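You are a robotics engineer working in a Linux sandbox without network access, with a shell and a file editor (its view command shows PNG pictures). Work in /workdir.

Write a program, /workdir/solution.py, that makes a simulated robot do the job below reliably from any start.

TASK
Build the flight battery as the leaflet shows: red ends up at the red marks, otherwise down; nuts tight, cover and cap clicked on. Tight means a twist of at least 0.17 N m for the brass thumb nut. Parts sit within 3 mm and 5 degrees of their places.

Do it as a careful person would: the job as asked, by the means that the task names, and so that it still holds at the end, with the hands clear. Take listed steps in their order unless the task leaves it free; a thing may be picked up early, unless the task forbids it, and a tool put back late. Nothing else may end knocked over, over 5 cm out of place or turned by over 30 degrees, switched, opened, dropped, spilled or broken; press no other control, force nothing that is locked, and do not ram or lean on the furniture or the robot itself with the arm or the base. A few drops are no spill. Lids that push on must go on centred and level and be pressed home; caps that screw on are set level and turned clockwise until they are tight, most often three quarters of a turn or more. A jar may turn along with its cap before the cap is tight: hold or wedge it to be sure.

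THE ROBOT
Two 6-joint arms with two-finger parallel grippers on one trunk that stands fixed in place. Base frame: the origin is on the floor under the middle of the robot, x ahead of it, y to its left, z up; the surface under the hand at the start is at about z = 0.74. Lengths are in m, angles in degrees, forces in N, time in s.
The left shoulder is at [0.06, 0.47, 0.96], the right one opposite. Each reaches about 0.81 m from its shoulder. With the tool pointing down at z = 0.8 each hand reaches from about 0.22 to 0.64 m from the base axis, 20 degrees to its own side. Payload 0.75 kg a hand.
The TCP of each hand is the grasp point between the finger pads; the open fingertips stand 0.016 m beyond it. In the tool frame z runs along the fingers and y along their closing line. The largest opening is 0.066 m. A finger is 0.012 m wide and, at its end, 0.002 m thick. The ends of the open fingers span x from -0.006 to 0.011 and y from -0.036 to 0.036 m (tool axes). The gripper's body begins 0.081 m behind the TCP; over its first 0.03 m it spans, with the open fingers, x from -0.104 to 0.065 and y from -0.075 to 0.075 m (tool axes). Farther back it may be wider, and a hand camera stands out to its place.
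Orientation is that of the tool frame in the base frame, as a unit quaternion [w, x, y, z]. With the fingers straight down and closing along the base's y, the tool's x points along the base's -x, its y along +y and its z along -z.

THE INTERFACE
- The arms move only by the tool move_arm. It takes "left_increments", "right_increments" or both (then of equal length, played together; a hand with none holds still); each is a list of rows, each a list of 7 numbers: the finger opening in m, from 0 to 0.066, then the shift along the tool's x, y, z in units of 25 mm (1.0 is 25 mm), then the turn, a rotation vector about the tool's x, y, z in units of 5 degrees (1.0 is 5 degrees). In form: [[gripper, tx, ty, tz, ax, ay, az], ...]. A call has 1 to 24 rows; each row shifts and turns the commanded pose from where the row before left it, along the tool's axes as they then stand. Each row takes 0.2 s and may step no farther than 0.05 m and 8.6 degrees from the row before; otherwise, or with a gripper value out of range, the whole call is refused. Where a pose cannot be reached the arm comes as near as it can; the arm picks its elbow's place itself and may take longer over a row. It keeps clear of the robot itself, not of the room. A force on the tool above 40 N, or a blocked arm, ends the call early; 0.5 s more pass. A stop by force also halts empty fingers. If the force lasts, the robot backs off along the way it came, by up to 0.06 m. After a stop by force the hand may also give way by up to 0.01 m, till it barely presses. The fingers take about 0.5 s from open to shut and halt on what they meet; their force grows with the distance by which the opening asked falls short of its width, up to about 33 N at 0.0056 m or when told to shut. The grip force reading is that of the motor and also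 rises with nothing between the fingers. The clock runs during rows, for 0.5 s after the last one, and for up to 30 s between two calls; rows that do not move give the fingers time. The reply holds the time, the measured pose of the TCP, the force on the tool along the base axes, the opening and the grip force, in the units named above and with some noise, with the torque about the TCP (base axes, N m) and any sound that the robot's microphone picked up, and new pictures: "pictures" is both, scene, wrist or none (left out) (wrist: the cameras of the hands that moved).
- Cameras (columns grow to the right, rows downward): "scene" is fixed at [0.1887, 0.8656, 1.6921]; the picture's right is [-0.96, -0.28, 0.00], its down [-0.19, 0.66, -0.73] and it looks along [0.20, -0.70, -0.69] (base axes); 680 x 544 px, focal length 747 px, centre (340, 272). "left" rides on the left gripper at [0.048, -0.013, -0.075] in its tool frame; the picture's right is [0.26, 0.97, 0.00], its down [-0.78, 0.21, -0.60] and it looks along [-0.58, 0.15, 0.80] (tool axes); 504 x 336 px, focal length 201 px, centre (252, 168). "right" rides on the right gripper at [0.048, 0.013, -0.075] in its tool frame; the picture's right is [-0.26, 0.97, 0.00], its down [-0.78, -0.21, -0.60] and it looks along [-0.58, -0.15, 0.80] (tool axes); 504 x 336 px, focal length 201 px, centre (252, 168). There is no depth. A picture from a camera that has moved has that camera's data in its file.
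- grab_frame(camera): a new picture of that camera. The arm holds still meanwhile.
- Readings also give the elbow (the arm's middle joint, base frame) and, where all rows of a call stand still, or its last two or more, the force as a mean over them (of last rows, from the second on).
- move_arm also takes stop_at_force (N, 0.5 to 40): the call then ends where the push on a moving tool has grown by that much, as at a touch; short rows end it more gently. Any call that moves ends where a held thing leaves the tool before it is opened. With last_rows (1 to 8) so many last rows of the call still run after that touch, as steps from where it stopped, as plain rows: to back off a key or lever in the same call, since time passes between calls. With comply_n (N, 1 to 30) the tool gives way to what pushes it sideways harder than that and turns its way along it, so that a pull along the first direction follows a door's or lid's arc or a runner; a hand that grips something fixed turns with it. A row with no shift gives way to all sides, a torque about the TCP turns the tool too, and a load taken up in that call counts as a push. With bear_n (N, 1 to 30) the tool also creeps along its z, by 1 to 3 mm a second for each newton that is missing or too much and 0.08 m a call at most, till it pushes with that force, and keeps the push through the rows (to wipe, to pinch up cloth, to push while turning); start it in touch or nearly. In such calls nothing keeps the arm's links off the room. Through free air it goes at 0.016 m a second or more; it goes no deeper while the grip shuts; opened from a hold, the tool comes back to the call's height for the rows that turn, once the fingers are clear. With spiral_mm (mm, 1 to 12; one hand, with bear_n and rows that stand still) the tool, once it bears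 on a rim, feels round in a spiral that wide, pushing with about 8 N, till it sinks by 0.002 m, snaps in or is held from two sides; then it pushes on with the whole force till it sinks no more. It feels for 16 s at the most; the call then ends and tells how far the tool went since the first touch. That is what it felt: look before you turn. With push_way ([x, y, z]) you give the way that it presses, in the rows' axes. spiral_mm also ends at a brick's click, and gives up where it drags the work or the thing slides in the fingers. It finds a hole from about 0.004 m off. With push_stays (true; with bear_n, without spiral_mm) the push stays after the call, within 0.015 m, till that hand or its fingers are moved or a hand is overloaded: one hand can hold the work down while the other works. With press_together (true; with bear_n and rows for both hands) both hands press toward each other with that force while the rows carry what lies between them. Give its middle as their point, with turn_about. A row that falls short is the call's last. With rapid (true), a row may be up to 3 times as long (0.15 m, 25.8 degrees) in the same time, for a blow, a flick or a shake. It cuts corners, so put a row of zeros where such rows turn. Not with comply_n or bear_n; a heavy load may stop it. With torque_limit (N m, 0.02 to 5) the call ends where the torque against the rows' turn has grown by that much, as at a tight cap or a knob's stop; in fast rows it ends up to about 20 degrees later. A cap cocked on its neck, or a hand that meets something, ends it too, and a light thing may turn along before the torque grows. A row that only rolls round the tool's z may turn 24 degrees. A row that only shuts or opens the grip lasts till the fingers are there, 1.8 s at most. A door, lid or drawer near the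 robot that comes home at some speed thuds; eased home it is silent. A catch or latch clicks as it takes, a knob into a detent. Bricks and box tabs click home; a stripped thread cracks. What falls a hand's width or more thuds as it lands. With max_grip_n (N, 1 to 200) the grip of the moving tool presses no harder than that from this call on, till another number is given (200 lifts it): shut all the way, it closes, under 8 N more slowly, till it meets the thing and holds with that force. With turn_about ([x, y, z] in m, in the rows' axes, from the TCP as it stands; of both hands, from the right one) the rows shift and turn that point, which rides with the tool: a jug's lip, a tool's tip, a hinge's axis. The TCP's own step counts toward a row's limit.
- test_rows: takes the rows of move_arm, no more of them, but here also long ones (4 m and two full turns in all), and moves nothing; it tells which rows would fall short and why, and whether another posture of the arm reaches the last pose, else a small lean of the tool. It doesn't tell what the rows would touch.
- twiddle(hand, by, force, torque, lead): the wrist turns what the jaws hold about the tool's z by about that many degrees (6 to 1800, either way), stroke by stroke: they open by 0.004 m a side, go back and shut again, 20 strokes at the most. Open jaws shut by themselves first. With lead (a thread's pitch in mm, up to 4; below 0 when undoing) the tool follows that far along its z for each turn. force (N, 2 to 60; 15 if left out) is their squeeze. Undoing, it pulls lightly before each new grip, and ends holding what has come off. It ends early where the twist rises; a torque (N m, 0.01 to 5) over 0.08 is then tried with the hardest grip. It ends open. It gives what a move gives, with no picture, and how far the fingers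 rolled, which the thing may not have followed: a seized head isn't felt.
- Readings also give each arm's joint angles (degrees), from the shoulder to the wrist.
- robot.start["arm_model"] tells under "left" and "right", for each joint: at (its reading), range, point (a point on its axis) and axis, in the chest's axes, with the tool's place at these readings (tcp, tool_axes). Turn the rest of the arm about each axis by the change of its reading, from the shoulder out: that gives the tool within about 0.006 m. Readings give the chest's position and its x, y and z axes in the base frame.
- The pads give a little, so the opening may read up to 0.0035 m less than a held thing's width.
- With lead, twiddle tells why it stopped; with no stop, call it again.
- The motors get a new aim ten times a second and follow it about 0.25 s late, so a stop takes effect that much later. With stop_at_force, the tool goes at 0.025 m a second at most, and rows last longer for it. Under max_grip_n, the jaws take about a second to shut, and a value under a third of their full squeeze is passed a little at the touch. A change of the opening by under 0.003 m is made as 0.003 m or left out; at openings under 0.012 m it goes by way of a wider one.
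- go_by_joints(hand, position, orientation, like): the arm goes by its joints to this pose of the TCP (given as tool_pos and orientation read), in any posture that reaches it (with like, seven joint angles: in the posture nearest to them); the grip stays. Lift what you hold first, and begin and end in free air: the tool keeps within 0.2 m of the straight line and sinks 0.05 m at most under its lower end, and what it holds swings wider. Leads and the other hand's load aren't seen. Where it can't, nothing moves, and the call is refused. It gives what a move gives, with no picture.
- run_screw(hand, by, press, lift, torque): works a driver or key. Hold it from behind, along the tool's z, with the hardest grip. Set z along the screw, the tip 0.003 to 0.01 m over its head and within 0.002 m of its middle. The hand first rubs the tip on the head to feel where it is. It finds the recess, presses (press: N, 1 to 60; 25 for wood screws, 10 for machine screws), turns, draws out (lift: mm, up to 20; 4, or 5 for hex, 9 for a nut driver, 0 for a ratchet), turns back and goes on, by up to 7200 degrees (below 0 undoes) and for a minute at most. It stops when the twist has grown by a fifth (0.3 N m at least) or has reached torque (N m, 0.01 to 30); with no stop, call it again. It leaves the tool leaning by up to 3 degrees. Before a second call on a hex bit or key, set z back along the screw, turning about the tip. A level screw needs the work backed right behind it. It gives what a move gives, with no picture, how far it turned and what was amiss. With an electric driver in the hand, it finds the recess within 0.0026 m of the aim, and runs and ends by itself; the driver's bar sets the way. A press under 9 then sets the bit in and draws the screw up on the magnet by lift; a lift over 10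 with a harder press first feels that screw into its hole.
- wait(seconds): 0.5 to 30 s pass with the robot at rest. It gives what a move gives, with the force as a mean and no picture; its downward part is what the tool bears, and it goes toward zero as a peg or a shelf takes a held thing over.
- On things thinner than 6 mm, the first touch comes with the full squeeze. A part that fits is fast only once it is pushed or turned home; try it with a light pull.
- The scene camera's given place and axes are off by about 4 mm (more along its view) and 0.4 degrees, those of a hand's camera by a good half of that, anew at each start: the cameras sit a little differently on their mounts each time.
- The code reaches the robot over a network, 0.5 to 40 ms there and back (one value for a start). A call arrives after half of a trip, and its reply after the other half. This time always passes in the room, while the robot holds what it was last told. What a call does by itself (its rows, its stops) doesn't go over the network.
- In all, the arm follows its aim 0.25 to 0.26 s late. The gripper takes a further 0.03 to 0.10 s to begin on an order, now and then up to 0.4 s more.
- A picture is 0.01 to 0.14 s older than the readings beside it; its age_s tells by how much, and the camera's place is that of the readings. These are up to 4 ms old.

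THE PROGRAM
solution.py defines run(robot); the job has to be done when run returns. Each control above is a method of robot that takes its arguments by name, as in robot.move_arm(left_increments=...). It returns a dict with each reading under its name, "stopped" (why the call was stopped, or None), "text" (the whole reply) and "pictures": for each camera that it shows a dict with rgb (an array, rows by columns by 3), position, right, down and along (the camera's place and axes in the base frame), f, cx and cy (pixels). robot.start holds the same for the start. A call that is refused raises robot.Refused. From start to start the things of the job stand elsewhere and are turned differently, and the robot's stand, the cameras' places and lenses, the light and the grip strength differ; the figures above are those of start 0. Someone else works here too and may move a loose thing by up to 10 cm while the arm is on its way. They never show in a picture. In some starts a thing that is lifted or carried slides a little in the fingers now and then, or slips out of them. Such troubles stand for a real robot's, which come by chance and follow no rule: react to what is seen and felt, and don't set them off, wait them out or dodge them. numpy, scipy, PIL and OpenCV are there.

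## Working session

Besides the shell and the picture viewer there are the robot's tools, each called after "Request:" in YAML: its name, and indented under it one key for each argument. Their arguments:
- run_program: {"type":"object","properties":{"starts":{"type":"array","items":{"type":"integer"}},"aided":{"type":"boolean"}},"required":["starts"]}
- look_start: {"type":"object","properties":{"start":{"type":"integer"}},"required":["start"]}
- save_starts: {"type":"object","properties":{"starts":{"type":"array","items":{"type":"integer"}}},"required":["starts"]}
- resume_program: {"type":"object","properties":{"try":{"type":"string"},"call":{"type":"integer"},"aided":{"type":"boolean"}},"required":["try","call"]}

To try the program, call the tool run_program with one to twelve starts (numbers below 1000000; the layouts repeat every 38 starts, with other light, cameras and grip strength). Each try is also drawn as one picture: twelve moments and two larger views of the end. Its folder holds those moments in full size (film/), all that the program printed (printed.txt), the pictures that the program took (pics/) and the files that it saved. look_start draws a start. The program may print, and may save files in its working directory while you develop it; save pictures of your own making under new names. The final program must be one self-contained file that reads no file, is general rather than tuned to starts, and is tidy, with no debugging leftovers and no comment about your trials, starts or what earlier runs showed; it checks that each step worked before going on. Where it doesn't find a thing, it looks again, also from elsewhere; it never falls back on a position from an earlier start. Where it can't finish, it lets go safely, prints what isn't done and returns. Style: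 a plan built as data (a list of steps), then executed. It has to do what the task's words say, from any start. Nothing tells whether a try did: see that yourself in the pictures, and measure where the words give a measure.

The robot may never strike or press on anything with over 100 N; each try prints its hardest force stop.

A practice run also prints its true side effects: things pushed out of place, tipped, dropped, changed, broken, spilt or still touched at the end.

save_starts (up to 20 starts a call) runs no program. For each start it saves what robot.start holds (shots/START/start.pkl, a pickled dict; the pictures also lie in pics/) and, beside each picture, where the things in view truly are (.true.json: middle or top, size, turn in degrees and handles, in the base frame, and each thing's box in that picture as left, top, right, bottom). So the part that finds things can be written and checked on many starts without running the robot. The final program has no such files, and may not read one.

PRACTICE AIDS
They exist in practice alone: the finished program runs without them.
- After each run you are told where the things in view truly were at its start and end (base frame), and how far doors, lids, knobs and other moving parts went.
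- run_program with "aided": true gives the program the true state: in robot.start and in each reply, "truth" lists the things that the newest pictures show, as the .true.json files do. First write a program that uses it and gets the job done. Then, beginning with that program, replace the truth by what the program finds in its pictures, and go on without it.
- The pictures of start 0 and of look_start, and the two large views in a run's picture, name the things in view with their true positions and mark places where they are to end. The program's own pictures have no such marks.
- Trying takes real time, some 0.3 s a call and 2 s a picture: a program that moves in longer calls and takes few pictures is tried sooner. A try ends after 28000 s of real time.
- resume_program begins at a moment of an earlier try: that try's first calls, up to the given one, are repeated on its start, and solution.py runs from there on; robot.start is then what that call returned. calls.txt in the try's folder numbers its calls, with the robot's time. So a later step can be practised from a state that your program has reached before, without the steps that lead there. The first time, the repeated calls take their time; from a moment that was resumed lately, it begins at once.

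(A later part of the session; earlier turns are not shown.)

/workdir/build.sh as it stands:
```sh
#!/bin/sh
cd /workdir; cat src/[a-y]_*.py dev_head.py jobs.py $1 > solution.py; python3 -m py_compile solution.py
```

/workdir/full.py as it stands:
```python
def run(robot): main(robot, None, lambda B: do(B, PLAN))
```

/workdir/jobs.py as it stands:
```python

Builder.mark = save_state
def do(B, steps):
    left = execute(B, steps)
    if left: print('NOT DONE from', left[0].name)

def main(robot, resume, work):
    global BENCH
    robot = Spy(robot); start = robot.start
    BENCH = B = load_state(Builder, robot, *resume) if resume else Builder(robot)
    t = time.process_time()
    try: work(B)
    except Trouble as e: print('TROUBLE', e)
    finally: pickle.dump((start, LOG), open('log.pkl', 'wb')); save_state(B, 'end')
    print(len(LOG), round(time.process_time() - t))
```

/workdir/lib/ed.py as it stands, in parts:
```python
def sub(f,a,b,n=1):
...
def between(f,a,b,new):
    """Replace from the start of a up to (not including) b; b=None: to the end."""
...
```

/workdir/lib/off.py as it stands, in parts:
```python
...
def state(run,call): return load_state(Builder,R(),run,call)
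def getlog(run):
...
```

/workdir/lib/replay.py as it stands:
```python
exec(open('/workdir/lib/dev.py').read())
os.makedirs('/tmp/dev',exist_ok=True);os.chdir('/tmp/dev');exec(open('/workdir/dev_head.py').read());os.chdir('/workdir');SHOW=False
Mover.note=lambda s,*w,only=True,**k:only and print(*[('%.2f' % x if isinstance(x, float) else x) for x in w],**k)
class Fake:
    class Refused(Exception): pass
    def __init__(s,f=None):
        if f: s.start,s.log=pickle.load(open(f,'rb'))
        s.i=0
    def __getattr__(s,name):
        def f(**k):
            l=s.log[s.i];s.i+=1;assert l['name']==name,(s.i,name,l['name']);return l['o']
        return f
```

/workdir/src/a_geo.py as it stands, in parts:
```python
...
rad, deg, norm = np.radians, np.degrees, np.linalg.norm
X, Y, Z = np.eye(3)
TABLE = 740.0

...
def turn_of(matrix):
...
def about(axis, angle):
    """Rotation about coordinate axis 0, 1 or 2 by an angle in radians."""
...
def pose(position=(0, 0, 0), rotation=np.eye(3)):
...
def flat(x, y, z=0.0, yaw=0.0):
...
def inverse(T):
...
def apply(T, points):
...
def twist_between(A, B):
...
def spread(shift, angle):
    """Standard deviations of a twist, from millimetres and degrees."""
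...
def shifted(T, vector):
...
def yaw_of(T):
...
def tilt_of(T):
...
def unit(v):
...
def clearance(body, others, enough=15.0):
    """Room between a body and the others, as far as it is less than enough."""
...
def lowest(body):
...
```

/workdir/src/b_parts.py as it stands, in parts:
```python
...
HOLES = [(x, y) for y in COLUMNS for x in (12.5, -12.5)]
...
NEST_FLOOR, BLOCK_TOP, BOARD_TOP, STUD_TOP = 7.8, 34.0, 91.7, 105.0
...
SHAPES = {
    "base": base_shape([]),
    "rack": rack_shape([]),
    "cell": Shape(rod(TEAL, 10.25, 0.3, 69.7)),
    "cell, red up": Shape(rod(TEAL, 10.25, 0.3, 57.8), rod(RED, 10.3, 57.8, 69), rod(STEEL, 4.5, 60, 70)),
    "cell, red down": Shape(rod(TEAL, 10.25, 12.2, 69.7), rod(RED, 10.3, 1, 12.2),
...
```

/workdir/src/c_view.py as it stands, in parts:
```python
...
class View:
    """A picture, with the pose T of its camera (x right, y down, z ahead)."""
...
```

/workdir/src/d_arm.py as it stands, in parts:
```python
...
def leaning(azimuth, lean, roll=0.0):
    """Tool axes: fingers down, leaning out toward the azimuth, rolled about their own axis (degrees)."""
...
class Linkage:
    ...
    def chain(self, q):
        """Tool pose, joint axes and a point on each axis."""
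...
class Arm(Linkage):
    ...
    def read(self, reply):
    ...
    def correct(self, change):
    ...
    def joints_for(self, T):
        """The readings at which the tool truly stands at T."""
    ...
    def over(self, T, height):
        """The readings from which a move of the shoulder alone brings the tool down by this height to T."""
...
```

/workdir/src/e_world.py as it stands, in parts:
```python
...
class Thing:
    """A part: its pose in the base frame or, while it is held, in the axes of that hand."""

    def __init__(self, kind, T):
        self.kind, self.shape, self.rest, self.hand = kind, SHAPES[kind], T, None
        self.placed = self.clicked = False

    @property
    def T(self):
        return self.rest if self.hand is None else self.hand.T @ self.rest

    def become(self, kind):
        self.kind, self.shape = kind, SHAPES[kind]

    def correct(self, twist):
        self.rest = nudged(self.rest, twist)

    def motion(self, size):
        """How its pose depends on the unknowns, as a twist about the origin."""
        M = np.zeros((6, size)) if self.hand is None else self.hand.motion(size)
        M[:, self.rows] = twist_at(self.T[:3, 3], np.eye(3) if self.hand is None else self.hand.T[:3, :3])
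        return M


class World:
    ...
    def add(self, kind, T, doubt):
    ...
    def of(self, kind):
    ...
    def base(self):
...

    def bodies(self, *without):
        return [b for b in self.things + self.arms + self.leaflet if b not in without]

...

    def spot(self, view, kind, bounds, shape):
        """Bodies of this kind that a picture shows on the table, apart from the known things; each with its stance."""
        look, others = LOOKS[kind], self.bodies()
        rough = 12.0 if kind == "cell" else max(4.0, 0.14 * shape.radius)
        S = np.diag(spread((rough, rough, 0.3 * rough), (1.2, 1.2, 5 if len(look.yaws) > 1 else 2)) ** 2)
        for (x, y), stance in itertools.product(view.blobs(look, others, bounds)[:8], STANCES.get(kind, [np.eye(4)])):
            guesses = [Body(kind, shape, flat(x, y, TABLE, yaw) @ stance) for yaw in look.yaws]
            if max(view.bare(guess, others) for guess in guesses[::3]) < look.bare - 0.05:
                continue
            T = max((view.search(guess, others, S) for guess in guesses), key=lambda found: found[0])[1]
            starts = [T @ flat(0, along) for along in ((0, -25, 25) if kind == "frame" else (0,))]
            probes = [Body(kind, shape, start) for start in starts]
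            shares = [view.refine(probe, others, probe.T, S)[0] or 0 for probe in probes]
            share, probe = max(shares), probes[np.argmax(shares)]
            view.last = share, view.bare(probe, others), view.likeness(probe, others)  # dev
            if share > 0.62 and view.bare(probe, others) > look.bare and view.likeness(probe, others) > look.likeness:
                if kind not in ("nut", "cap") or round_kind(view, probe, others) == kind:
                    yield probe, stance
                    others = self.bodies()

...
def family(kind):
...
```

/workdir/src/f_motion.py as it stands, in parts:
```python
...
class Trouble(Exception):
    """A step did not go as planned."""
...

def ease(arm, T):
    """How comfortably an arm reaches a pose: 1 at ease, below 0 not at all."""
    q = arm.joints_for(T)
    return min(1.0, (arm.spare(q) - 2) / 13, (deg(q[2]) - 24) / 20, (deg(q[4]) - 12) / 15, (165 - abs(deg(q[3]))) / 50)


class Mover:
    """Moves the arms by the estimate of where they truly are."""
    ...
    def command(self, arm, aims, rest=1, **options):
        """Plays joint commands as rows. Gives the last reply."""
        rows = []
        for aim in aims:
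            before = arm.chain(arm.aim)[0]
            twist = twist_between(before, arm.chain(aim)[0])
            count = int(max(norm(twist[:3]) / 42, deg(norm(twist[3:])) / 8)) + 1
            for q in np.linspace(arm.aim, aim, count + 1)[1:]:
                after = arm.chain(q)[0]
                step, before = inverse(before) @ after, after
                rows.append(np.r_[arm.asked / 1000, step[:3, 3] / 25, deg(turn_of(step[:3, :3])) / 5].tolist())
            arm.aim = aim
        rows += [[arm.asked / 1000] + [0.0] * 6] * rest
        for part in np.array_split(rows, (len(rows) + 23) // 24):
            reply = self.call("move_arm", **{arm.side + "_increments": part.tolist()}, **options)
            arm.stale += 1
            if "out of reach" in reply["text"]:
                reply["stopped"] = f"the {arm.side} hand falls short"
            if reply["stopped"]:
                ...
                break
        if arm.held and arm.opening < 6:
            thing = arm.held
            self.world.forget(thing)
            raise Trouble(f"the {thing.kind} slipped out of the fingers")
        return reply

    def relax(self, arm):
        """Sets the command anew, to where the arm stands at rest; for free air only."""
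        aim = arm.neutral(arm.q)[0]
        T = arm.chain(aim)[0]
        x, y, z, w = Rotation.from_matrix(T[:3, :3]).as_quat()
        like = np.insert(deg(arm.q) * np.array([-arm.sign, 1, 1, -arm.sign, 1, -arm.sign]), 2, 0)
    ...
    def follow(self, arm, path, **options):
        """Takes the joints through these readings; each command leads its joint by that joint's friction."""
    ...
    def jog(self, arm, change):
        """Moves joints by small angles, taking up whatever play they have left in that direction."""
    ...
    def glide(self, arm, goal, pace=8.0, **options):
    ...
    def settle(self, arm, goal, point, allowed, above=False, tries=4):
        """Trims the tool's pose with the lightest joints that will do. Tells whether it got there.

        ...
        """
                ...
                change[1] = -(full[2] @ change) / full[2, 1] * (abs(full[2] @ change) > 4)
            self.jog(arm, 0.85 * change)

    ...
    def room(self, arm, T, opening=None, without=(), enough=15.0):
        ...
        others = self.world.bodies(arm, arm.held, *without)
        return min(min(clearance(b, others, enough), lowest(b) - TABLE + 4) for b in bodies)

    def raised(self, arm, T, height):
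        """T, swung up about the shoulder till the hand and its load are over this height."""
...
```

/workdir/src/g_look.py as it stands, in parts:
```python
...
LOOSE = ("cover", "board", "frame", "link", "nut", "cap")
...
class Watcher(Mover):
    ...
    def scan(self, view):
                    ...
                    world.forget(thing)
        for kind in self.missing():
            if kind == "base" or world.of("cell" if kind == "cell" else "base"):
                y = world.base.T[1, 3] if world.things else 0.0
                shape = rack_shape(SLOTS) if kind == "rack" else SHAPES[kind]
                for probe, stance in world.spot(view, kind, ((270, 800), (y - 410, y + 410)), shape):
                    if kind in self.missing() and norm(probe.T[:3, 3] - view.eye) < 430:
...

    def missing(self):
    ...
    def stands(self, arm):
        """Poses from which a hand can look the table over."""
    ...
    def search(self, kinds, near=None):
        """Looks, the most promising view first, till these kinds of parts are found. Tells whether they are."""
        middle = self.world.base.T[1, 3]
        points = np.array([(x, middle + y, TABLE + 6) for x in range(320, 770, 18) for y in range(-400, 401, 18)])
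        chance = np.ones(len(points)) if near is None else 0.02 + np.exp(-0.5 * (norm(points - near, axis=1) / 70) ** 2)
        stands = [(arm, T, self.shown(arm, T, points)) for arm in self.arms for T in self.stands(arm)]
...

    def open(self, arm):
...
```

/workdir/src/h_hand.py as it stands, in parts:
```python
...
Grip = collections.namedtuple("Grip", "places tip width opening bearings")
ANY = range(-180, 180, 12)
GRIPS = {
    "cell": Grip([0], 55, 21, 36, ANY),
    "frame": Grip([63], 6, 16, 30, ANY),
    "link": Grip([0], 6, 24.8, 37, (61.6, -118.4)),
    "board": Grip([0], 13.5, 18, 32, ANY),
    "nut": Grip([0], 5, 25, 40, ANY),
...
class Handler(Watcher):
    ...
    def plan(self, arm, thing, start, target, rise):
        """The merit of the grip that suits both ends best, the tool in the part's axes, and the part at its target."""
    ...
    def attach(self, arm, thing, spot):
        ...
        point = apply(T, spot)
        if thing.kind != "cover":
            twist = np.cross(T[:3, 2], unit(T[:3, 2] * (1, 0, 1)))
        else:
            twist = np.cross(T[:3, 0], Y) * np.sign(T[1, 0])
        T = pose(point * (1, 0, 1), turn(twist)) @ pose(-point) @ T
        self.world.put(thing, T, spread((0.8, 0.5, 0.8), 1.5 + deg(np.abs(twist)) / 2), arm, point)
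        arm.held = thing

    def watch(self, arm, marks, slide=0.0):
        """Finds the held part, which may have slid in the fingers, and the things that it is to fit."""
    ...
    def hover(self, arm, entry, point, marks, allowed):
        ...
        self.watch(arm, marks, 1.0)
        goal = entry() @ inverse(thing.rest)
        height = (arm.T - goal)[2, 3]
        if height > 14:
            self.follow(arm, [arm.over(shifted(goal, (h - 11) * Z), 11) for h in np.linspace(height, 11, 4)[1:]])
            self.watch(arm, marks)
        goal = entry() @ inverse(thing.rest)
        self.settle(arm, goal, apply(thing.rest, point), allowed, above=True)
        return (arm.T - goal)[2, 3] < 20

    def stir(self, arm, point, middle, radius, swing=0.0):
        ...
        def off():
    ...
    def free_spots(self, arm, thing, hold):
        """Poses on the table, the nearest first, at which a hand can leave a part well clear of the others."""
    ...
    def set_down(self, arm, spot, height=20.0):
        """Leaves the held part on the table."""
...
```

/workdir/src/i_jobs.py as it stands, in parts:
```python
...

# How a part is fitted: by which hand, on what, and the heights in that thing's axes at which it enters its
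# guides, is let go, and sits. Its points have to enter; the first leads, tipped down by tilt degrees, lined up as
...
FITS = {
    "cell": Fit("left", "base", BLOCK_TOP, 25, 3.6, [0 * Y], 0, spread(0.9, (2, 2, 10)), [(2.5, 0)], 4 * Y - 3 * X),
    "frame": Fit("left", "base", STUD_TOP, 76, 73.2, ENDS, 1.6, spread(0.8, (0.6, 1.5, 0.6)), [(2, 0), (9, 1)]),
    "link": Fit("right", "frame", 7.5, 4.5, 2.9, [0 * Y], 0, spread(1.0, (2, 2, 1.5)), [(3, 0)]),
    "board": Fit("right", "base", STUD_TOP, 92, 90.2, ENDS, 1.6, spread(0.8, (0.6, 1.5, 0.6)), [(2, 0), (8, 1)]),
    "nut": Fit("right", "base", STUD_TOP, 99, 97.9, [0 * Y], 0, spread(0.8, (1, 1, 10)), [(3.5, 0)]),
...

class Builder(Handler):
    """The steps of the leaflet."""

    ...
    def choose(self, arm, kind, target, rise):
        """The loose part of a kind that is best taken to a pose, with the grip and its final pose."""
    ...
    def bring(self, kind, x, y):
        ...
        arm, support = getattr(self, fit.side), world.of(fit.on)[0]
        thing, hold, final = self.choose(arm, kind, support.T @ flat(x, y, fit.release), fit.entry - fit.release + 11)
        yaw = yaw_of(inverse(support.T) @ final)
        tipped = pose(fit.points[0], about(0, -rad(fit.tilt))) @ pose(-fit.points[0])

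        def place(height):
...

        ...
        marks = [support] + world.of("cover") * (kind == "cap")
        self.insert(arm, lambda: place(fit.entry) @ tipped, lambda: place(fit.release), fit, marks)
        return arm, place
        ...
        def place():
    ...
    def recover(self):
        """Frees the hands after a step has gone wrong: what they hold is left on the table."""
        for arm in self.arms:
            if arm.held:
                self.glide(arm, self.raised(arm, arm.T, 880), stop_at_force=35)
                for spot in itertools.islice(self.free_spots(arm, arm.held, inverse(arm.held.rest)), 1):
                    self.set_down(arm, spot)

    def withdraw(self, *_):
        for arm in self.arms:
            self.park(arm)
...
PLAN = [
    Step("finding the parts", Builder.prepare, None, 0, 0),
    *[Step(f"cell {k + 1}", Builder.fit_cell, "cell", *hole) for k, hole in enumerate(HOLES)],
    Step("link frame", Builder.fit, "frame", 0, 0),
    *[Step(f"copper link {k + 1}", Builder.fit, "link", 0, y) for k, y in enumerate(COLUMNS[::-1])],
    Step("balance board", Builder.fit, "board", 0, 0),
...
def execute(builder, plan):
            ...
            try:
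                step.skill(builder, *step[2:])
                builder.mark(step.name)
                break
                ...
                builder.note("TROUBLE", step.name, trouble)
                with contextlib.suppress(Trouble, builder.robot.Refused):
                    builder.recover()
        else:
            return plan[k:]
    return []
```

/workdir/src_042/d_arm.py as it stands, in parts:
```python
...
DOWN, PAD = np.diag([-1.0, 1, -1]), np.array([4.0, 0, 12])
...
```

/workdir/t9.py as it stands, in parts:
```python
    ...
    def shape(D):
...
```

View /workdir/v/m.png

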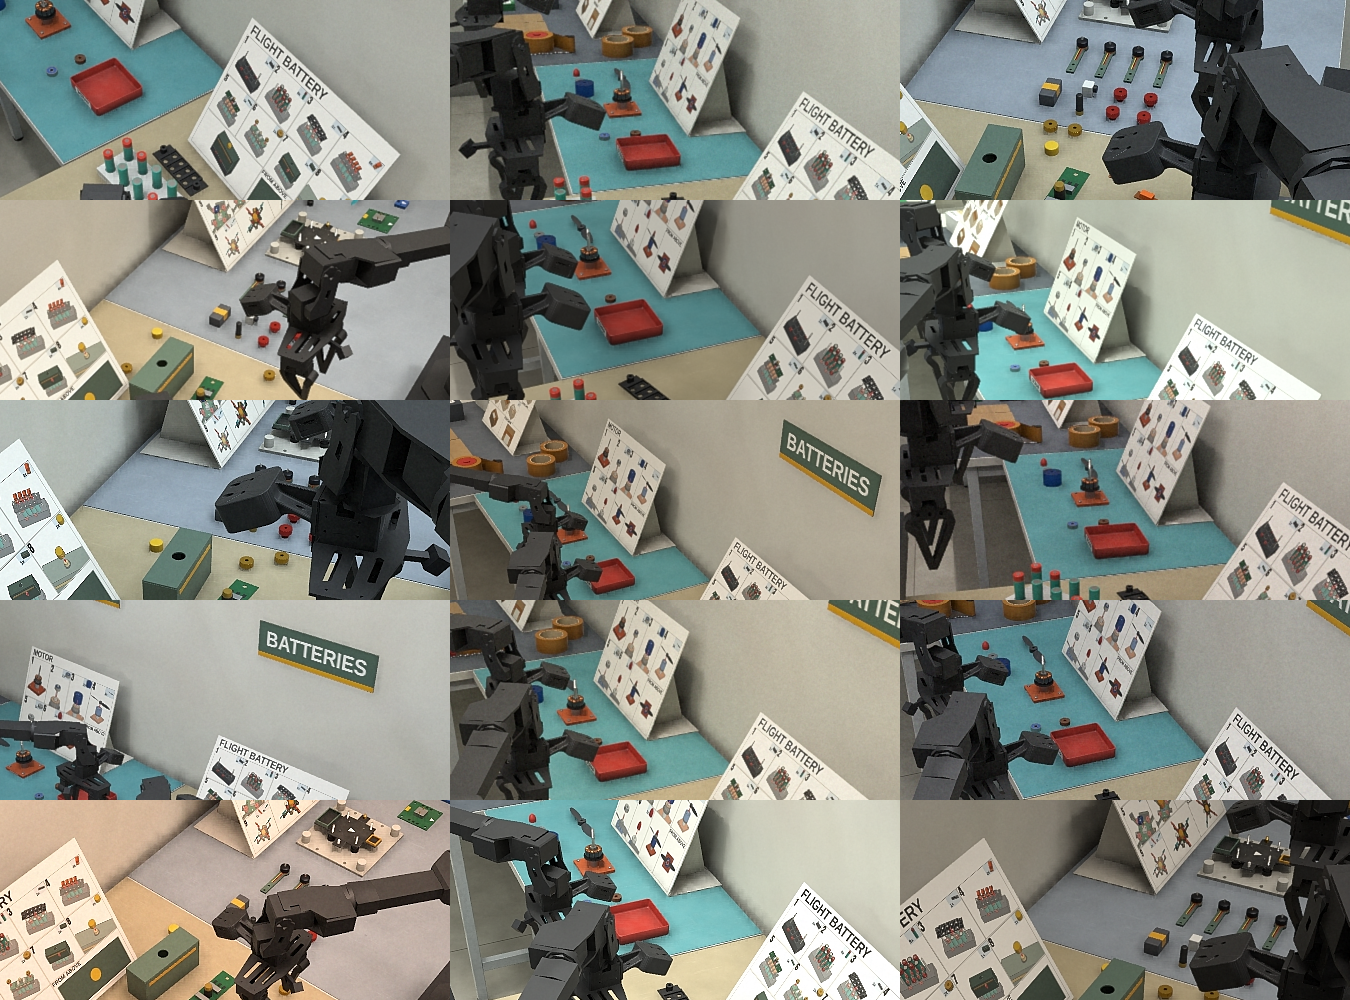

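```bash
cd /workdir && cat > t.py <<'E'
exec(open('/workdir/lib/off.py').read())
B=state('044_start27',473); W=B.world
start,L=getlog('044_start27')
print(W.base.T[:3,3],yaw_of(W.base.T))
def ray(n,px):
    for l in L[473:n]: 
        if l['name']!='grab_frame':
            for a in B.arms: a.read(l['o'])
    v=View(L[n-1]['o']['pictures']['right']); v.T=B.right.camera
    u,w=504-px[0]/1.5,336-px[1]/1.5
    d=v.T[:3,:3]@np.array([(u-252)/v.f,(w-168)/v.f,1])
    return v.T[:3,3],d/norm(d)
def floor(n,px,z=TABLE):
    e,d=ray(n,px); return e+d*(z-e[2])/d[2]
print('nut',floor(478,(395,378),754),floor(478,(521,333),754))
print('edge',floor(478,(320,500)),floor(478,(655,352)),floor(480,(1030-756,500)),floor(480,(1415-756,318)))
foot=floor(480,(1490-756,480)); print('post foot',foot)
e,d=ray(480,(1480-756,228)); t=norm((foot-e)[:2])/norm(d[:2]); print(e+d*t)
e,d=ray(478,(715,305)); t=norm((foot-e)[:2])/norm(d[:2]); print(e+d*t)
p=start['pictures']['scene']; v=View(p)
def sc(px,z=TABLE):
    d=v.T[:3,:3]@np.array([(px[0]/2-340)/v.f,(px[1]/2-272)/v.f,1]); e=v.T[:3,3]; return e+d*(z-e[2])/d[2]
print('scene nut',sc((662,298),754),sc((602,289),754),'post foot',sc((641,264)),'edge',sc((700,302)),sc((1080,364)),sc((380,250)),'front',sc((1085,370)),sc((985,1080)),'left',sc((60,1085)))
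for z in (780,790,800,810): print(z,sc((641,225),z))
print('motor',sc((706,274)),sc((767,283)),'box',sc((583,250)))
import glob
rows=[]
for s in range(20):
    for f in glob.glob('shots/%d/pics/*.true.json'%s):
        import json
        t=json.load(open(f)); t=t['things'] if isinstance(t,dict) else t
        for x in t: rows.append((x['name'],s,*x.get('centre',x.get('top',[0,0,0]))))
for name in sorted({r[0] for r in rows}):
    a=np.array([r[2:] for r in rows if r[0]==name]); print(name,a.min(0),a.max(0))
E
python3 t.py
```

```text
[578.56 -27.23 747.47] -0.2529674026298367
nut [ 553.87 -407.07  754.  ] [ 609.14 -407.08  754.  ]
edge [ 522.06 -427.01  740.  ] [ 650.52 -427.87  740.  ] [ 514.15 -437.02  740.  ] [ 650.78 -428.27  740.  ]
post foot [ 589.59 -473.91  740.  ]
[ 590.36 -475.54  782.35]
[ 590.41 -475.54  783.82]
scene nut [ 547.07 -402.37  754.  ] [ 602.52 -400.65  754.  ] post foot [ 587.9  -469.14  740.  ] edge [ 518.53 -425.55  740.  ] [ 181.83 -428.7   740.  ] [ 830.4 -422.3  740. ] front [ 176.93 -421.35  740.  ] [168.66 238.47 740.  ] left [649.25 383.15 740.  ]
780 [ 588.01 -471.87  780.  ]
790 [ 582.96 -456.48  790.  ]
800 [ 577.92 -441.1   800.  ]
810 [ 572.87 -425.71  810.  ]
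motor [ 525.51 -470.27  740.  ] [ 468.08 -471.93  740.  ] box [ 647.33 -476.28  740.  ]
balance board [ 0.54 -0.27  0.76] [ 0.59 -0.23  0.76]
battery cover [ 0.63 -0.24  0.78] [ 0.66 -0.24  0.78]
brass thumb nut [ 0.42 -0.42  0.75] [ 0.74 -0.29  0.75]
copper link [ 0.34 -0.37  0.75] [ 0.5  -0.06  0.75]
link frame [0.53 0.17 0.75] [0.67 0.27 0.75]
round cell [0.33 0.01 0.78] [0.57 0.33 0.78]
```

```bash
cd /workdir && cat > t.py <<'E'
exec(open('/workdir/lib/off.py').read())
import glob,re
rows=[]
for d in sorted(glob.glob('runs/04[0-4]_start*')):
    s=int(d.split('start')[1])%38
    fs=sorted(glob.glob(d+'/state_*.pkl'),key=lambda f:int(f.split('state_')[1][:-4]))
    if not fs: continue
    st=pickle.load(open(fs[0],'rb'))
    b=[t for t in st['things'] if t['kind']=='base']
    if not b or st['calls']>90: continue
    b=b[0]['rest'][:3,3]
    rows.append((s,b,[(t['kind'],t['rest'][:2,3]) for t in st['things'] if t['kind'] in('nut','cap')],d))
seen=set()
for s,b,ts,d in sorted(rows,key=lambda r:r[0]):
    if s in seen or len(ts)<3: continue
    seen.add(s); print(s,d[5:],b[:2].round(),' '.join('%s(%d,%d r%d)'%(k,p[0],p[1]-b[1],norm(p-(60,-470))) for k,p in ts))
E
python3 t.py
```

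```text
0 044_start38 [579. -27.] cap(727,-311 r680) nut(492,-354 r441) nut(617,-386 r560)
1 044_start39 [575. -25.] nut(740,-324 r690) nut(545,-388 r488) cap(637,-380 r580)
4 041_start4 [579. -34.] nut(618,-345 r565) cap(697,-356 r642) nut(469,-352 r417)
5 041_start5 [577. -37.] nut(426,-342 r377) nut(490,-350 r438) cap(724,-331 r671)
7 041_start7 [579. -26.] nut(588,-350 r536) nut(513,-376 r458) cap(703,-361 r649)
8 040_start8 [569. -31.] nut(443,-346 r394) nut(608,-378 r551) cap(741,-278 r700)
9 040_start9 [574. -33.] nut(544,-312 r500) nut(625,-368 r569) cap(547,-368 r492)
10 041_start10 [576. -36.] nut(557,-389 r499) nut(619,-359 r564) cap(744,-267 r704)
11 041_start11 [576. -29.] nut(428,-309 r390) cap(658,-386 r600) nut(736,-312 r688)
12 040_start12 [575. -25.] nut(633,-361 r579) nut(576,-367 r522) cap(725,-275 r686)
13 040_start13 [575. -28.] nut(676,-280 r637) nut(493,-372 r438) cap(699,-379 r642)
14 041_start14 [575. -32.] nut(506,-380 r450) nut(561,-375 r504) cap(729,-274 r689)
15 041_start15 [576. -28.] nut(569,-389 r512) cap(753,-229 r725) nut(549,-336 r501)
16 041_start16 [572. -32.] nut(526,-292 r488) nut(585,-352 r532) cap(738,-327 r687)
17 041_start17 [580. -28.] nut(549,-337 r500) nut(568,-382 r511) cap(755,-348 r702)
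18 041_start18 [571. -34.] nut(480,-377 r424) nut(565,-353 r512) cap(735,-361 r679)
19 042_start19 [579. -34.] nut(501,-357 r448) cap(594,-394 r535) nut(720,-262 r682)
20 044_start20 [576. -28.] nut(619,-333 r570) cap(724,-324 r674) nut(524,-386 r467)
21 044_start21 [577. -37.] cap(698,-377 r641) nut(534,-311 r490) nut(542,-374 r486)
22 044_start22 [568. -31.] nut(574,-386 r517) cap(599,-329 r550) nut(619,-384 r562)
23 044_start23 [569. -30.] nut(460,-360 r408) nut(738,-221 r712) cap(744,-354 r689)
24 044_start24 [576. -33.] cap(760,-296 r714) nut(622,-373 r566) nut(550,-346 r498)
25 044_start25 [569. -27.] nut(534,-368 r480) cap(762,-286 r719) nut(696,-239 r668)
26 044_start26 [575. -33.] nut(559,-328 r511) nut(506,-366 r452) cap(730,-319 r680)
27 044_start27 [578. -26.] nut(607,-380 r551) nut(553,-380 r497) cap(725,-349 r672)
```

```bash
cd /workdir && cp -r src src_044 && cat lib/ed.py && cat > e.py <<'E'
exec(open('lib/ed.py').read())
# link: flat faces
sub('src/h_hand.py','"link": Grip([0], 6, 24.8, 37, (61.6, -118.4)),','"link": Grip([0], 6, 11.8, 27, (0, 180)),')
sub('src/h_hand.py','''        if thing.kind != "cover":
            twist = np.cross(T[:3, 2], unit(T[:3, 2] * (1, 0, 1)))
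        else:
            twist = np.cross(T[:3, 0], Y) * np.sign(T[1, 0])
''','''        if GRIPS[family(thing.kind)].bearings is ANY:
            twist = np.cross(T[:3, 2], unit(T[:3, 2] * (1, 0, 1)))
        else:
            face = max(T[:3, :2].T, key=lambda axis: abs(axis[1]))
            twist = np.cross(face, Y) * np.sign(face[1])
''')
sub('src/h_hand.py','''        arm.held = thing

''','''        arm.held, thing.taken = thing, T

''')
sub('src/e_world.py','''        self.kind, self.shape, self.rest, self.hand = kind, SHAPES[kind], T, None
''','''        self.kind, self.shape, self.rest, self.hand, self.taken = kind, SHAPES[kind], T, None, None
''')
sub('src/h_hand.py','''        goal = entry() @ inverse(thing.rest)
        height = (arm.T - goal)[2, 3]
        if height > 14:
            self.follow(arm, [arm.over(shifted(goal, (h - 11) * Z), 11) for h in np.linspace(height, 11, 4)[1:]])
            self.watch(arm, marks)
        goal = entry() @ inverse(thing.rest)
        self.settle(arm, goal, apply(thing.rest, point), allowed, above=True)
        return (arm.T - goal)[2, 3] < 20
''','''        height = (apply(thing.T, point) - apply(entry(), point))[2]
        if height > 14 or deg(norm(twist_between(arm.T, goal())[3:])) > 6:
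            self.follow(arm, [arm.over(shifted(goal(), (h - 11) * Z), 11) for h in np.linspace(max(height, 11), 11, 4)[1:]])
            self.watch(arm, marks)
        self.settle(arm, goal(), apply(thing.rest, point), allowed, above=True)
        return (arm.T - goal())[2, 3] < 20
''')
sub('src/h_hand.py','''        thing = arm.held
        self.watch(arm, marks, 1.0)
        height =''','''        thing = arm.held

        def goal():
            T = entry() @ inverse(thing.rest)
            if deg(norm(twist_between(thing.taken, thing.rest)[3:])) > 20 or ease(arm, T) < -0.3:
                raise Trouble(f"the {thing.kind} has turned in the fingers")
            return T

        self.watch(arm, marks, 1.0)
        height =''')
sub('src/f_motion.py','''            self.jog(arm, 0.85 * change)''','''            self.jog(arm, change * min(0.85, rad(6) / np.abs(change).max()))''')
# rows
sub('src/f_motion.py','''        rows = []
        for aim in aims:
            before = arm.chain(arm.aim)[0]
            twist = twist_between(before, arm.chain(aim)[0])
            count = int(max(norm(twist[:3]) / 42, deg(norm(twist[3:])) / 8)) + 1
            for q in np.linspace(arm.aim, aim, count + 1)[1:]:
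                after = arm.chain(q)[0]
                step, before = inverse(before) @ after, after
                rows.append(np.r_[arm.asked / 1000, step[:3, 3] / 25, deg(turn_of(step[:3, :3])) / 5].tolist())
            arm.aim = aim
        rows += [[arm.asked / 1000] + [0.0] * 6] * rest
''','''        aims = [arm.aim] + aims + [([arm.aim] + aims)[-1]] * rest
        rows, arm.aim = [row for start, end in zip(aims, aims[1:]) for row in rows_between(arm, start, end)], aims[-1]
''')
sub('src/f_motion.py','''def ease(arm, T):''','''def rows_between(arm, start, end):
    """Rows for move_arm that lead from one joint command to another, each within the limits of a row."""
    step = inverse(arm.chain(start)[0]) @ arm.chain(end)[0]
    shift, angle = step[:3, 3] / 25, deg(turn_of(step[:3, :3])) / 5
    if norm(shift) < 1.7 and norm(angle) < 1.6:
        return [np.r_[arm.asked / 1000, shift.round(9), angle.round(9)]]
    return rows_between(arm, start, (start + end) / 2) + rows_between(arm, (start + end) / 2, end)


def ease(arm, T):''')
# fence
sub('src/f_motion.py','''        return min(min(clearance(b, others, enough), lowest(b) - TABLE + 4) for b in bodies)''',
'''        return min(min(clearance(b, others, enough), self.world.headroom(b)) for b in bodies)''')
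sub('src/e_world.py','''    def bodies(self, *without):''','''    @property
    def middle(self):
        """The y of the table's middle, where the base stands."""
        return self.base.T[1, 3] if self.things else 0.0

    def headroom(self, body):
        """Room under a body, down to the table or, beyond its sides, to the things on the next tables."""
        _, y, z = apply(body.T, body.shape.points).T
        return (z - np.where(np.abs(y - self.middle) > TABLE_SIDE + 36, TABLE + 46, TABLE - 4)).min()

    def bodies(self, *without):''')
sub('src/a_geo.py','TABLE = 740.0','TABLE, TABLE_SIDE = 740.0, 400.0')
sub('src/g_look.py','''                y = world.base.T[1, 3] if world.things else 0.0
''','')
sub('src/g_look.py','''((270, 800), (y - 410, y + 410)), shape):''','''bounds, shape):''')
sub('src/g_look.py','''        for kind in self.missing():
            if kind == "base"''','''        for kind in self.missing():
            bounds = (270, 800), (world.middle - TABLE_SIDE - 10, world.middle + TABLE_SIDE + 10)
            if kind == "base"''')
sub('src/g_look.py','''        middle = self.world.base.T[1, 3]
        points = np.array([(x, middle + y, TABLE + 6) for x in range(320, 770, 18) for y in range(-400, 401, 18)])
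''','''        across = self.world.middle + np.arange(-TABLE_SIDE, TABLE_SIDE, 18)
        points = np.array(list(itertools.product(range(320, 770, 18), across, [TABLE + 6])))
''')
# recover
sub('src/i_jobs.py','''        """Frees the hands after a step has gone wrong: what they hold is left on the table."""
        for arm in self.arms:
            if arm.held:
                self.glide(arm, self.raised(arm, arm.T, 880), stop_at_force=35)
                for spot in itertools.islice(self.free_spots(arm, arm.held, inverse(arm.held.rest)), 1):
                    self.set_down(arm, spot)

    def withdraw(self, *_):
''','''        """Leaves on the table what a hand still holds after a step has gone wrong."""
        for arm, thing in [(arm, arm.held) for arm in self.arms if arm.held]:
            self.glide(arm, self.raised(arm, arm.T, 880), stop_at_force=35)
            for thing.rest in (thing.rest, thing.taken):
                for spot in itertools.islice(self.free_spots(arm, thing, inverse(thing.rest)), 4):
                    with contextlib.suppress(Trouble):
                        return self.set_down(arm, spot) if arm.held else None
            raise Trouble(f"there is no place to leave the {thing.kind}")

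    def withdraw(self, *_):
        self.recover()
''')
sub('src/i_jobs.py','''                step.skill(builder, *step[2:])
''','''                builder.recover()
                step.skill(builder, *step[2:])
''')
sub('src/i_jobs.py','''                with contextlib.suppress(Trouble, builder.robot.Refused):
                    builder.recover()
''','')
E
python3 e.py && ./build.sh full.py && cat lib/replay.py | head -20
```

```text
def sub(f,a,b,n=1):
    f='/workdir/src/'+f if not f.startswith('/') else f
    s=open(f).read(); assert a in s,(f,a); open(f,'w').write(s.replace(a,b,n))
def between(f,a,b,new):
    """Replace from the start of a up to (not including) b; b=None: to the end."""
    f='/workdir/src/'+f if not f.startswith('/') else f
    s=open(f).read(); i=s.index(a); j=len(s) if b is None else s.index(b,i+1)
    open(f,'w').write(s[:i]+new+s[j:])Traceback (most recent call last):
  File "/workdir/e.py", line 3, in <module>
    sub('src/h_hand.py','"link": Grip([0], 6, 24.8, 37, (61.6, -118.4)),','"link": Grip([0], 6, 11.8, 27, (0, 180)),')
    ~~~^^^^^^^^^^^^^^^^^^^^^^^^^^^^^^^^^^^^^^^^^^^^^^^^^^^^^^^^^^^^^^^^^^^^^^^^^^^^^^^^^^^^^^^^^^^^^^^^^^^^^^^^^^^^^^^
  File "<string>", line 3, in sub
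FileNotFoundError: [Errno 2] No such file or directory: '/workdir/src/src/h_hand.py'
```

```bash
cd /workdir && sed -i "s#'src/#'#" e.py && python3 - <<'E'
s=open('/workdir/e.py').read()
a=s.index("''','''        \"\"\"Leaves on the table what a hand")
b=s.index("    def withdraw(self, *_):\n        self.recover()")
s=s[:a]+"""''','''        \"\"\"Frees the hands of what they still hold after a step has gone wrong.\"\"\"
        for arm in self.arms:
            if arm.held:
                self.unload(arm)

"""+s[b:]
s+='''
sub('h_hand.py',"""    def any_grip(""","""    def unload(self, arm):
        \\"\\"\\"Leaves the held part anywhere on the table: as it sits in the fingers now, or else as it was taken.\\"\\"\\"
        thing = arm.held
        self.glide(arm, self.raised(arm, arm.T, 880), stop_at_force=35)
        for rest in (thing.rest, thing.taken):
            thing.rest = rest
            for spot in itertools.islice(self.free_spots(arm, thing, inverse(rest)), 4):
                with contextlib.suppress(Trouble):
                    self.set_down(arm, spot)
                if not arm.held:
                    return
        raise Trouble(f"there is no place to leave the {thing.kind}")

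    def any_grip(""")
'''
open('/workdir/e.py','w').write(s)
E
python3 e.py && ./build.sh full.py && cat lib/replay.py | head -20 && diff -r src_044 src | grep -c '^[<>]'
```

```text
exec(open('/workdir/lib/dev.py').read())
os.makedirs('/tmp/dev',exist_ok=True);os.chdir('/tmp/dev');exec(open('/workdir/dev_head.py').read());os.chdir('/workdir');SHOW=False
Mover.note=lambda s,*w,only=True,**k:only and print(*[('%.2f' % x if isinstance(x, float) else x) for x in w],**k)
class Fake:
    class Refused(Exception): pass
    def __init__(s,f=None):
        if f: s.start,s.log=pickle.load(open(f,'rb'))
        s.i=0
    def __getattr__(s,name):
        def f(**k):
            l=s.log[s.i];s.i+=1;assert l['name']==name,(s.i,name,l['name']);return l['o']
        return f
99
```

```bash
cd /workdir && cat > planall.py <<'E'
"""Plans links, board, nuts, cover and cap for recorded layouts without the robot."""
exec(open('/workdir/lib/off.py').read())
import multiprocessing as mp
Mover.note=lambda *a,**k:None
def layouts():
    out={}
    for d in sorted(glob.glob('/workdir/runs/04[0-24-9]_start*')+glob.glob('/workdir/runs/05*_start*')):
        s=int(d.split('start')[1])%38
        for f in sorted(glob.glob(d+'/state_*.pkl'),key=lambda f:int(f.split('state_')[1][:-4]))[:1]:
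            st=pickle.load(open(f,'rb'))
            if st['calls']<120 and sum(t['kind'] in LOOSE for t in st['things'])==10: out[s]=(d.split('/')[-1],st['calls'])
    return out
def dry(B):
    W=B.world; out=[]
    for a in B.arms:
        a.q=a.joints_for(pose((330,330*a.sign,980),leaning(-27*a.sign,5))); a.correct(0.0)
    for h in HOLES: W.add('cell',W.base.T@flat(*h,3.6),spread(1,1)).placed=True
    def take(arm,thing,hold,lift=0): arm.t=thing; out.append('[%s %s l%d'%(arm.side[0],thing.kind,tilt_of(hold@pose(rotation=DOWN))))
    def set_down(arm,spot,h=0): out.append('>%d,%d]'%tuple(spot[:2,3])); arm.t.rest=spot
    B.take,B.set_down,B.watch=take,set_down,lambda *a:None
    for step in PLAN:
        if step.skill is Builder.fit:
            fit=FITS[step.kind]; arm=getattr(B,fit.side); sup=W.of(fit.on)[0]
            try:
                thing,hold,final=B.choose(arm,step.kind,sup.T@flat(step.x,step.y,fit.release),fit.entry-fit.release+11)
                m=B.plan(arm,thing,thing.T,sup.T@flat(step.x,step.y,fit.release),fit.entry-fit.release+11)[0]
                out.append('%s %.2f/%d'%(step.kind[:2],m,round(tilt_of(hold@pose(rotation=DOWN)))))
            except Trouble as e:
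                out.append('FAIL %s'%e); thing=[t for t in W.of(step.kind) if not t.placed][0]
            thing.rest=sup.T@flat(step.x,step.y,fit.seat if step.kind!='nut' else 92); thing.placed=True
    return ' '.join(out)
def one(a):
    s,(run,call)=a
    return '%2d %s'%(s,dry(state(run,call)))
if __name__=='__main__':
    L=sorted(layouts().items())
    if len(sys.argv)>1: L=[l for l in L if str(l[0]) in sys.argv[1:]]
    with mp.Pool(os.cpu_count()) as p:
        for r in p.imap(one,L): print(r,flush=True)
E
nproc; time OMP_NUM_THREADS=1 python3 planall.py
```

```text
2
 0 [l frame l14 >400,120] fr 1.06/40 li 0.12/59 li 0.48/45 li 0.60/45 li 0.53/35 bo 1.11/35 nu 1.12/50 nu 1.17/25 [r cover l25 >610,-270] co 0.63/53 ca 0.78/40
 1 [l frame l10 >610,270] fr 0.85/35 li 0.15/59 li 0.47/45 li 0.29/35 [r link l10 >460,-240] li 0.59/30 bo 1.10/35 nu 1.04/45 nu 0.41/50 co 0.49/50 ca 1.12/35
 4 [l frame l10 >610,210] fr 1.10/45 li 0.24/57 li 0.53/45 li 0.53/45 [r link l10 >370,-330] li 0.61/30 bo 1.10/35 nu 1.13/45 nu 1.19/20 co 0.65/50 ca 1.15/35
 5 [l frame l19 >460,30] fr 1.08/45 li 0.30/53 li 0.55/45 li 0.61/45 li 0.42/25 bo 1.09/40 nu 1.16/45 nu 1.18/20 co 0.41/45 ca 0.87/35
 7 [l frame l19 >610,210] fr 1.09/45 FAIL no grip suits the link li 0.41/50 li 0.50/40 li 0.55/40 bo 1.12/35 nu 1.10/50 nu 1.16/25 co 0.27/50 ca 1.12/35
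 8 fr 0.94/35 li 0.39/53 li 0.57/45 li 0.54/30 li 0.61/25 bo 1.10/35 nu 1.16/45 nu 1.20/20 co 0.07/35 ca 0.50/40
 9 [l frame l10 >610,180] fr 1.10/40 li 0.30/57 li 0.54/45 li 0.61/45 li 0.62/30 bo 1.08/40 nu 1.12/45 nu 1.20/20 [r cover l11 >610,-270] co 0.86/50 ca 1.15/35
10 [l frame l10 >370,0] fr 1.05/40 li 0.33/57 li 0.55/45 li 0.61/45 li 0.58/25 bo 1.10/35 nu 1.11/45 nu 1.19/20 co 0.44/45 ca 0.38/45
11 [l frame l10 >580,270] fr 0.94/35 li 0.12/55 li 0.51/45 li 0.09/40 [r link l10 >460,-240] li 0.59/30 bo 1.11/35 nu 1.07/45 nu 0.07/50 [r cover l20 >610,-270] co 0.73/50 ca 1.12/35
12 fr 1.11/40 li 0.13/59 li 0.51/45 li 0.60/45 li 0.54/40 bo 1.10/35 nu 1.04/45 nu 1.20/25 co 0.07/35 ca 0.70/40
13 [l frame l10 >610,270] fr 0.94/35 li 0.20/55 li 0.53/45 li 0.61/45 [r link l10 >400,-210] li 0.61/30 bo 1.10/35 nu 1.11/45 nu 1.20/30 co 0.07/50 ca 1.15/35
14 fr 0.87/50 li 0.24/57 li 0.53/45 li 0.53/45 [r link l10 >460,-360] li 0.55/40 bo 1.11/35 nu 1.13/45 nu 1.17/20 co 0.82/50 ca 0.67/40
15 [l frame l10 >580,270] fr 0.95/35 li 0.23/57 li 0.47/45 li 0.52/50 li 0.33/40 bo 1.08/40 nu 1.11/45 nu 1.16/20 co 0.58/50 ca 0.17/50
16 [l frame l14 >400,210] fr 1.02/40 li 0.40/57 li 0.56/45 li 0.61/45 [r link l10 >460,-270] li 0.59/25 bo 1.08/30 nu 1.13/45 nu 1.19/20 [r cover l20 >610,-270] co 0.94/50 ca 0.68/40
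17 [l frame l14 >610,210] fr 1.09/45 li 0.11/59 li 0.48/45 li 0.52/40 li 0.47/45 bo 1.10/35 nu 1.11/50 nu 1.16/25 co 0.53/50 ca 0.52/45
18 fr 1.11/40 li 0.28/55 li 0.54/45 li 0.61/45 [r link l10 >460,-270] li 0.62/30 bo 1.09/40 nu 1.15/45 nu 1.18/20 co 0.13/35 ca 0.72/40
19 [l frame l10 >610,210] fr 1.10/45 li 0.23/57 li 0.53/45 li 0.61/45 [r link l10 >370,-300] li 0.61/30 bo 1.11/35 nu 1.11/45 [r cover l20 >520,-270] nu 0.77/40 co 0.73/50 ca 1.13/35
20 [l frame l14 >430,210] fr 1.05/40 li 0.22/57 li 0.53/45 li 0.11/40 [r link l10 >400,-270] li 0.60/30 bo 1.10/35 nu 1.11/45 nu 1.16/20 [r cover l13 >610,-270] co 0.73/50 ca 0.87/40
21 [l frame l14 >610,210] fr 1.09/45 li 0.33/57 li 0.55/45 li 0.61/45 [r link l10 >400,-180] li 0.58/25 bo 1.09/40 nu 1.12/45 nu 1.18/20 co 0.12/45 ca 1.08/30
22 fr 1.05/45 li 0.38/57 li 0.55/45 li 0.61/45 li 0.60/45 bo 1.10/35 nu 1.11/45 nu 1.19/20 [r cover l25 >550,-270] co 0.97/50 ca 1.14/30
23 [l frame l14 >610,210] fr 0.94/50 li 0.25/55 li 0.53/45 li 0.44/30 li 0.23/45 bo 1.11/35 nu 1.15/45 [r cover l19 >550,-300] nu 0.24/45 co 0.92/50 ca 0.62/40
24 [l frame l10 >580,240] fr 0.74/35 li 0.16/57 li 0.51/45 li 0.46/35 [r link l10 >460,-270] li 0.60/30 bo 1.11/35 nu 1.11/45 nu 1.19/20 co 0.08/35 ca 0.25/45
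25 [l frame l14 >610,270] fr 0.95/35 li 0.28/57 li 0.53/45 li 0.60/45 li 0.62/30 bo 1.11/35 nu 1.11/45 [r cover l10 >520,-270] nu 0.92/35 co 0.86/50 ca 0.14/45
26 [l frame l10 >400,150] fr 1.04/40 li 0.26/57 li 0.53/45 li 0.60/45 li 0.55/40 bo 1.09/40 nu 1.13/45 nu 1.17/20 co 0.27/45 ca 0.73/40
27 fr 1.09/40 li 0.07/59 li 0.44/45 li 0.59/45 [r link l10 >400,-240] li 0.57/30 bo 1.11/35 nu 1.10/50 nu 1.16/25 [r cover l20 >610,-270] co 0.65/53 ca 0.82/35
real	1m14.743s
user	2m24.744s
sys	0m0.148s
```

```bash
cd /workdir && cat > e.py <<'E'
exec(open('lib/ed.py').read())
between('i_jobs.py','# How a part is fitted','class Builder','''# How a part is fitted: by which hand, on what, and the heights in that thing's axes at which it enters its guides,
# is let go, and sits. Its points have to enter; the first leads, lined up as closely as allowed, and is felt in by
# stages (depth, swing). Its left side is tipped down by tilts (degrees) as it enters and as it is let go.
# It comes down this far aside, to pass its neighbours.
Fit = collections.namedtuple("Fit", "side on entry release seat points allowed stages tilts aside",
                             defaults=[(0, 0), 0 * Y])
MIDDLE, ENDS = [0 * Y], [63 * Y, -63 * Y]
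FITS = {
    "cell": Fit("left", "base", BLOCK_TOP, 25, 3.6, MIDDLE, spread(0.9, (2, 2, 10)), [(2.5, 0)], aside=4 * Y - 3 * X),
    "frame": Fit("left", "base", STUD_TOP, 76, 73.2, ENDS, spread(0.8, (0.6, 1.5, 0.6)), [(2, 0), (9, 1)], (1.6, 0)),
    "link": Fit("right", "frame", 7.5, 4.8, 2.9, MIDDLE, spread(1.0, (2, 2, 1.5)), [(2.6, 0)], (-4, -4)),
    "board": Fit("right", "base", STUD_TOP, 92, 90.2, ENDS, spread(0.8, (0.6, 1.5, 0.6)), [(2, 0), (8, 1)], (1.6, 0)),
    "nut": Fit("right", "base", STUD_TOP, 99, 97.9, MIDDLE, spread(0.8, (1, 1, 10)), [(3.5, 0)]),
    "cover": Fit("right", "base", 106, 37, BLOCK_TOP, MIDDLE + ENDS, spread(1.2, 1), [(6, 0.5)]),
    "cap": Fit("right", "board", 33, 27, 24.3, MIDDLE, spread(0.8, (1.5, 1.5, 10)), [(2, 0)]),
}


''')
sub('i_jobs.py','''        thing, hold, final = self.choose(arm, kind, support.T @ flat(x, y, fit.release), fit.entry - fit.release + 11)
        yaw = yaw_of(inverse(support.T) @ final)
        tipped = pose(fit.points[0], about(0, -rad(fit.tilt))) @ pose(-fit.points[0])
''','''        tipped, eased = (pose(fit.points[0], about(0, -rad(tilt))) @ pose(-fit.points[0]) for tilt in fit.tilts)
        target = support.T @ flat(x, y, fit.release) @ eased
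        thing, hold, final = self.choose(arm, kind, target, fit.entry - fit.release + 11)
        yaw = yaw_of(inverse(target) @ final)
''')
sub('i_jobs.py','lambda: place(fit.release), fit, marks)','lambda: place(fit.release) @ eased, fit, marks)')
E
python3 e.py && sed -i 's/sup.T@flat(step.x,step.y,fit.release)/sup.T@flat(step.x,step.y,fit.release)@pose(rotation=about(0,-rad(fit.tilts[1])))/g' planall.py && time OMP_NUM_THREADS=1 python3 planall.py | sed 's/.*fr [0-9./]* //; s/bo .*//'
```

```text
li 0.32/53 li 0.48/45 li 0.47/30 li 0.37/35 
li 0.32/53 li 0.48/50 li 0.29/35 [r link l10 >460,-240] li 0.51/50 
li 0.40/50 li 0.50/45 li 0.50/30 [r link l10 >370,-330] li 0.37/35 
li 0.43/50 li 0.52/45 li 0.53/30 li 0.51/50 
li 0.21/55 li 0.45/45 li 0.49/40 li 0.39/40 
li 0.44/45 li 0.54/45 li 0.56/30 li 0.41/40 
li 0.42/50 li 0.51/45 li 0.52/30 li 0.51/50 
li 0.43/50 li 0.51/45 li 0.53/30 li 0.31/30 
li 0.31/50 li 0.48/45 li 0.09/40 [r link l10 >460,-240] li 0.50/50 
li 0.32/53 li 0.48/45 li 0.50/40 li 0.51/50 
li 0.39/50 li 0.50/45 li 0.50/30 [r link l10 >400,-210] li 0.51/50 
li 0.41/50 li 0.50/45 li 0.53/45 [r link l10 >460,-360] li 0.40/40 
li 0.39/50 li 0.50/50 li 0.47/45 li 0.33/40 
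li 0.43/45 li 0.53/45 li 0.55/30 li 0.09/20 
li 0.31/53 li 0.48/45 li 0.51/40 li 0.44/45 
li 0.42/50 li 0.51/45 li 0.53/45 [r link l10 >460,-270] li 0.51/50 
li 0.39/50 li 0.49/45 li 0.50/30 [r link l10 >370,-300] li 0.37/35 
li 0.38/50 li 0.49/45 li 0.11/40 [r link l10 >400,-270] li 0.51/50 
li 0.43/50 li 0.51/45 li 0.53/30 li 0.07/20 
li 0.42/45 li 0.52/45 li 0.54/30 li 0.44/45 
li 0.41/50 li 0.50/45 li 0.51/30 li 0.07/20 
li 0.33/50 li 0.48/45 li 0.45/35 [r link l10 >460,-270] li 0.43/45 
li 0.41/50 li 0.50/45 li 0.52/30 li 0.50/50 
li 0.41/50 li 0.50/45 li 0.51/30 li 0.39/40 
li 0.30/57 li 0.47/45 li 0.46/30 [r link l10 >400,-240] li 0.50/50 
real	1m20.702s
user	2m34.001s
sys	0m0.148s
```

```bash
cd /workdir && ./build.sh full.py
```

```text
(no output)
```

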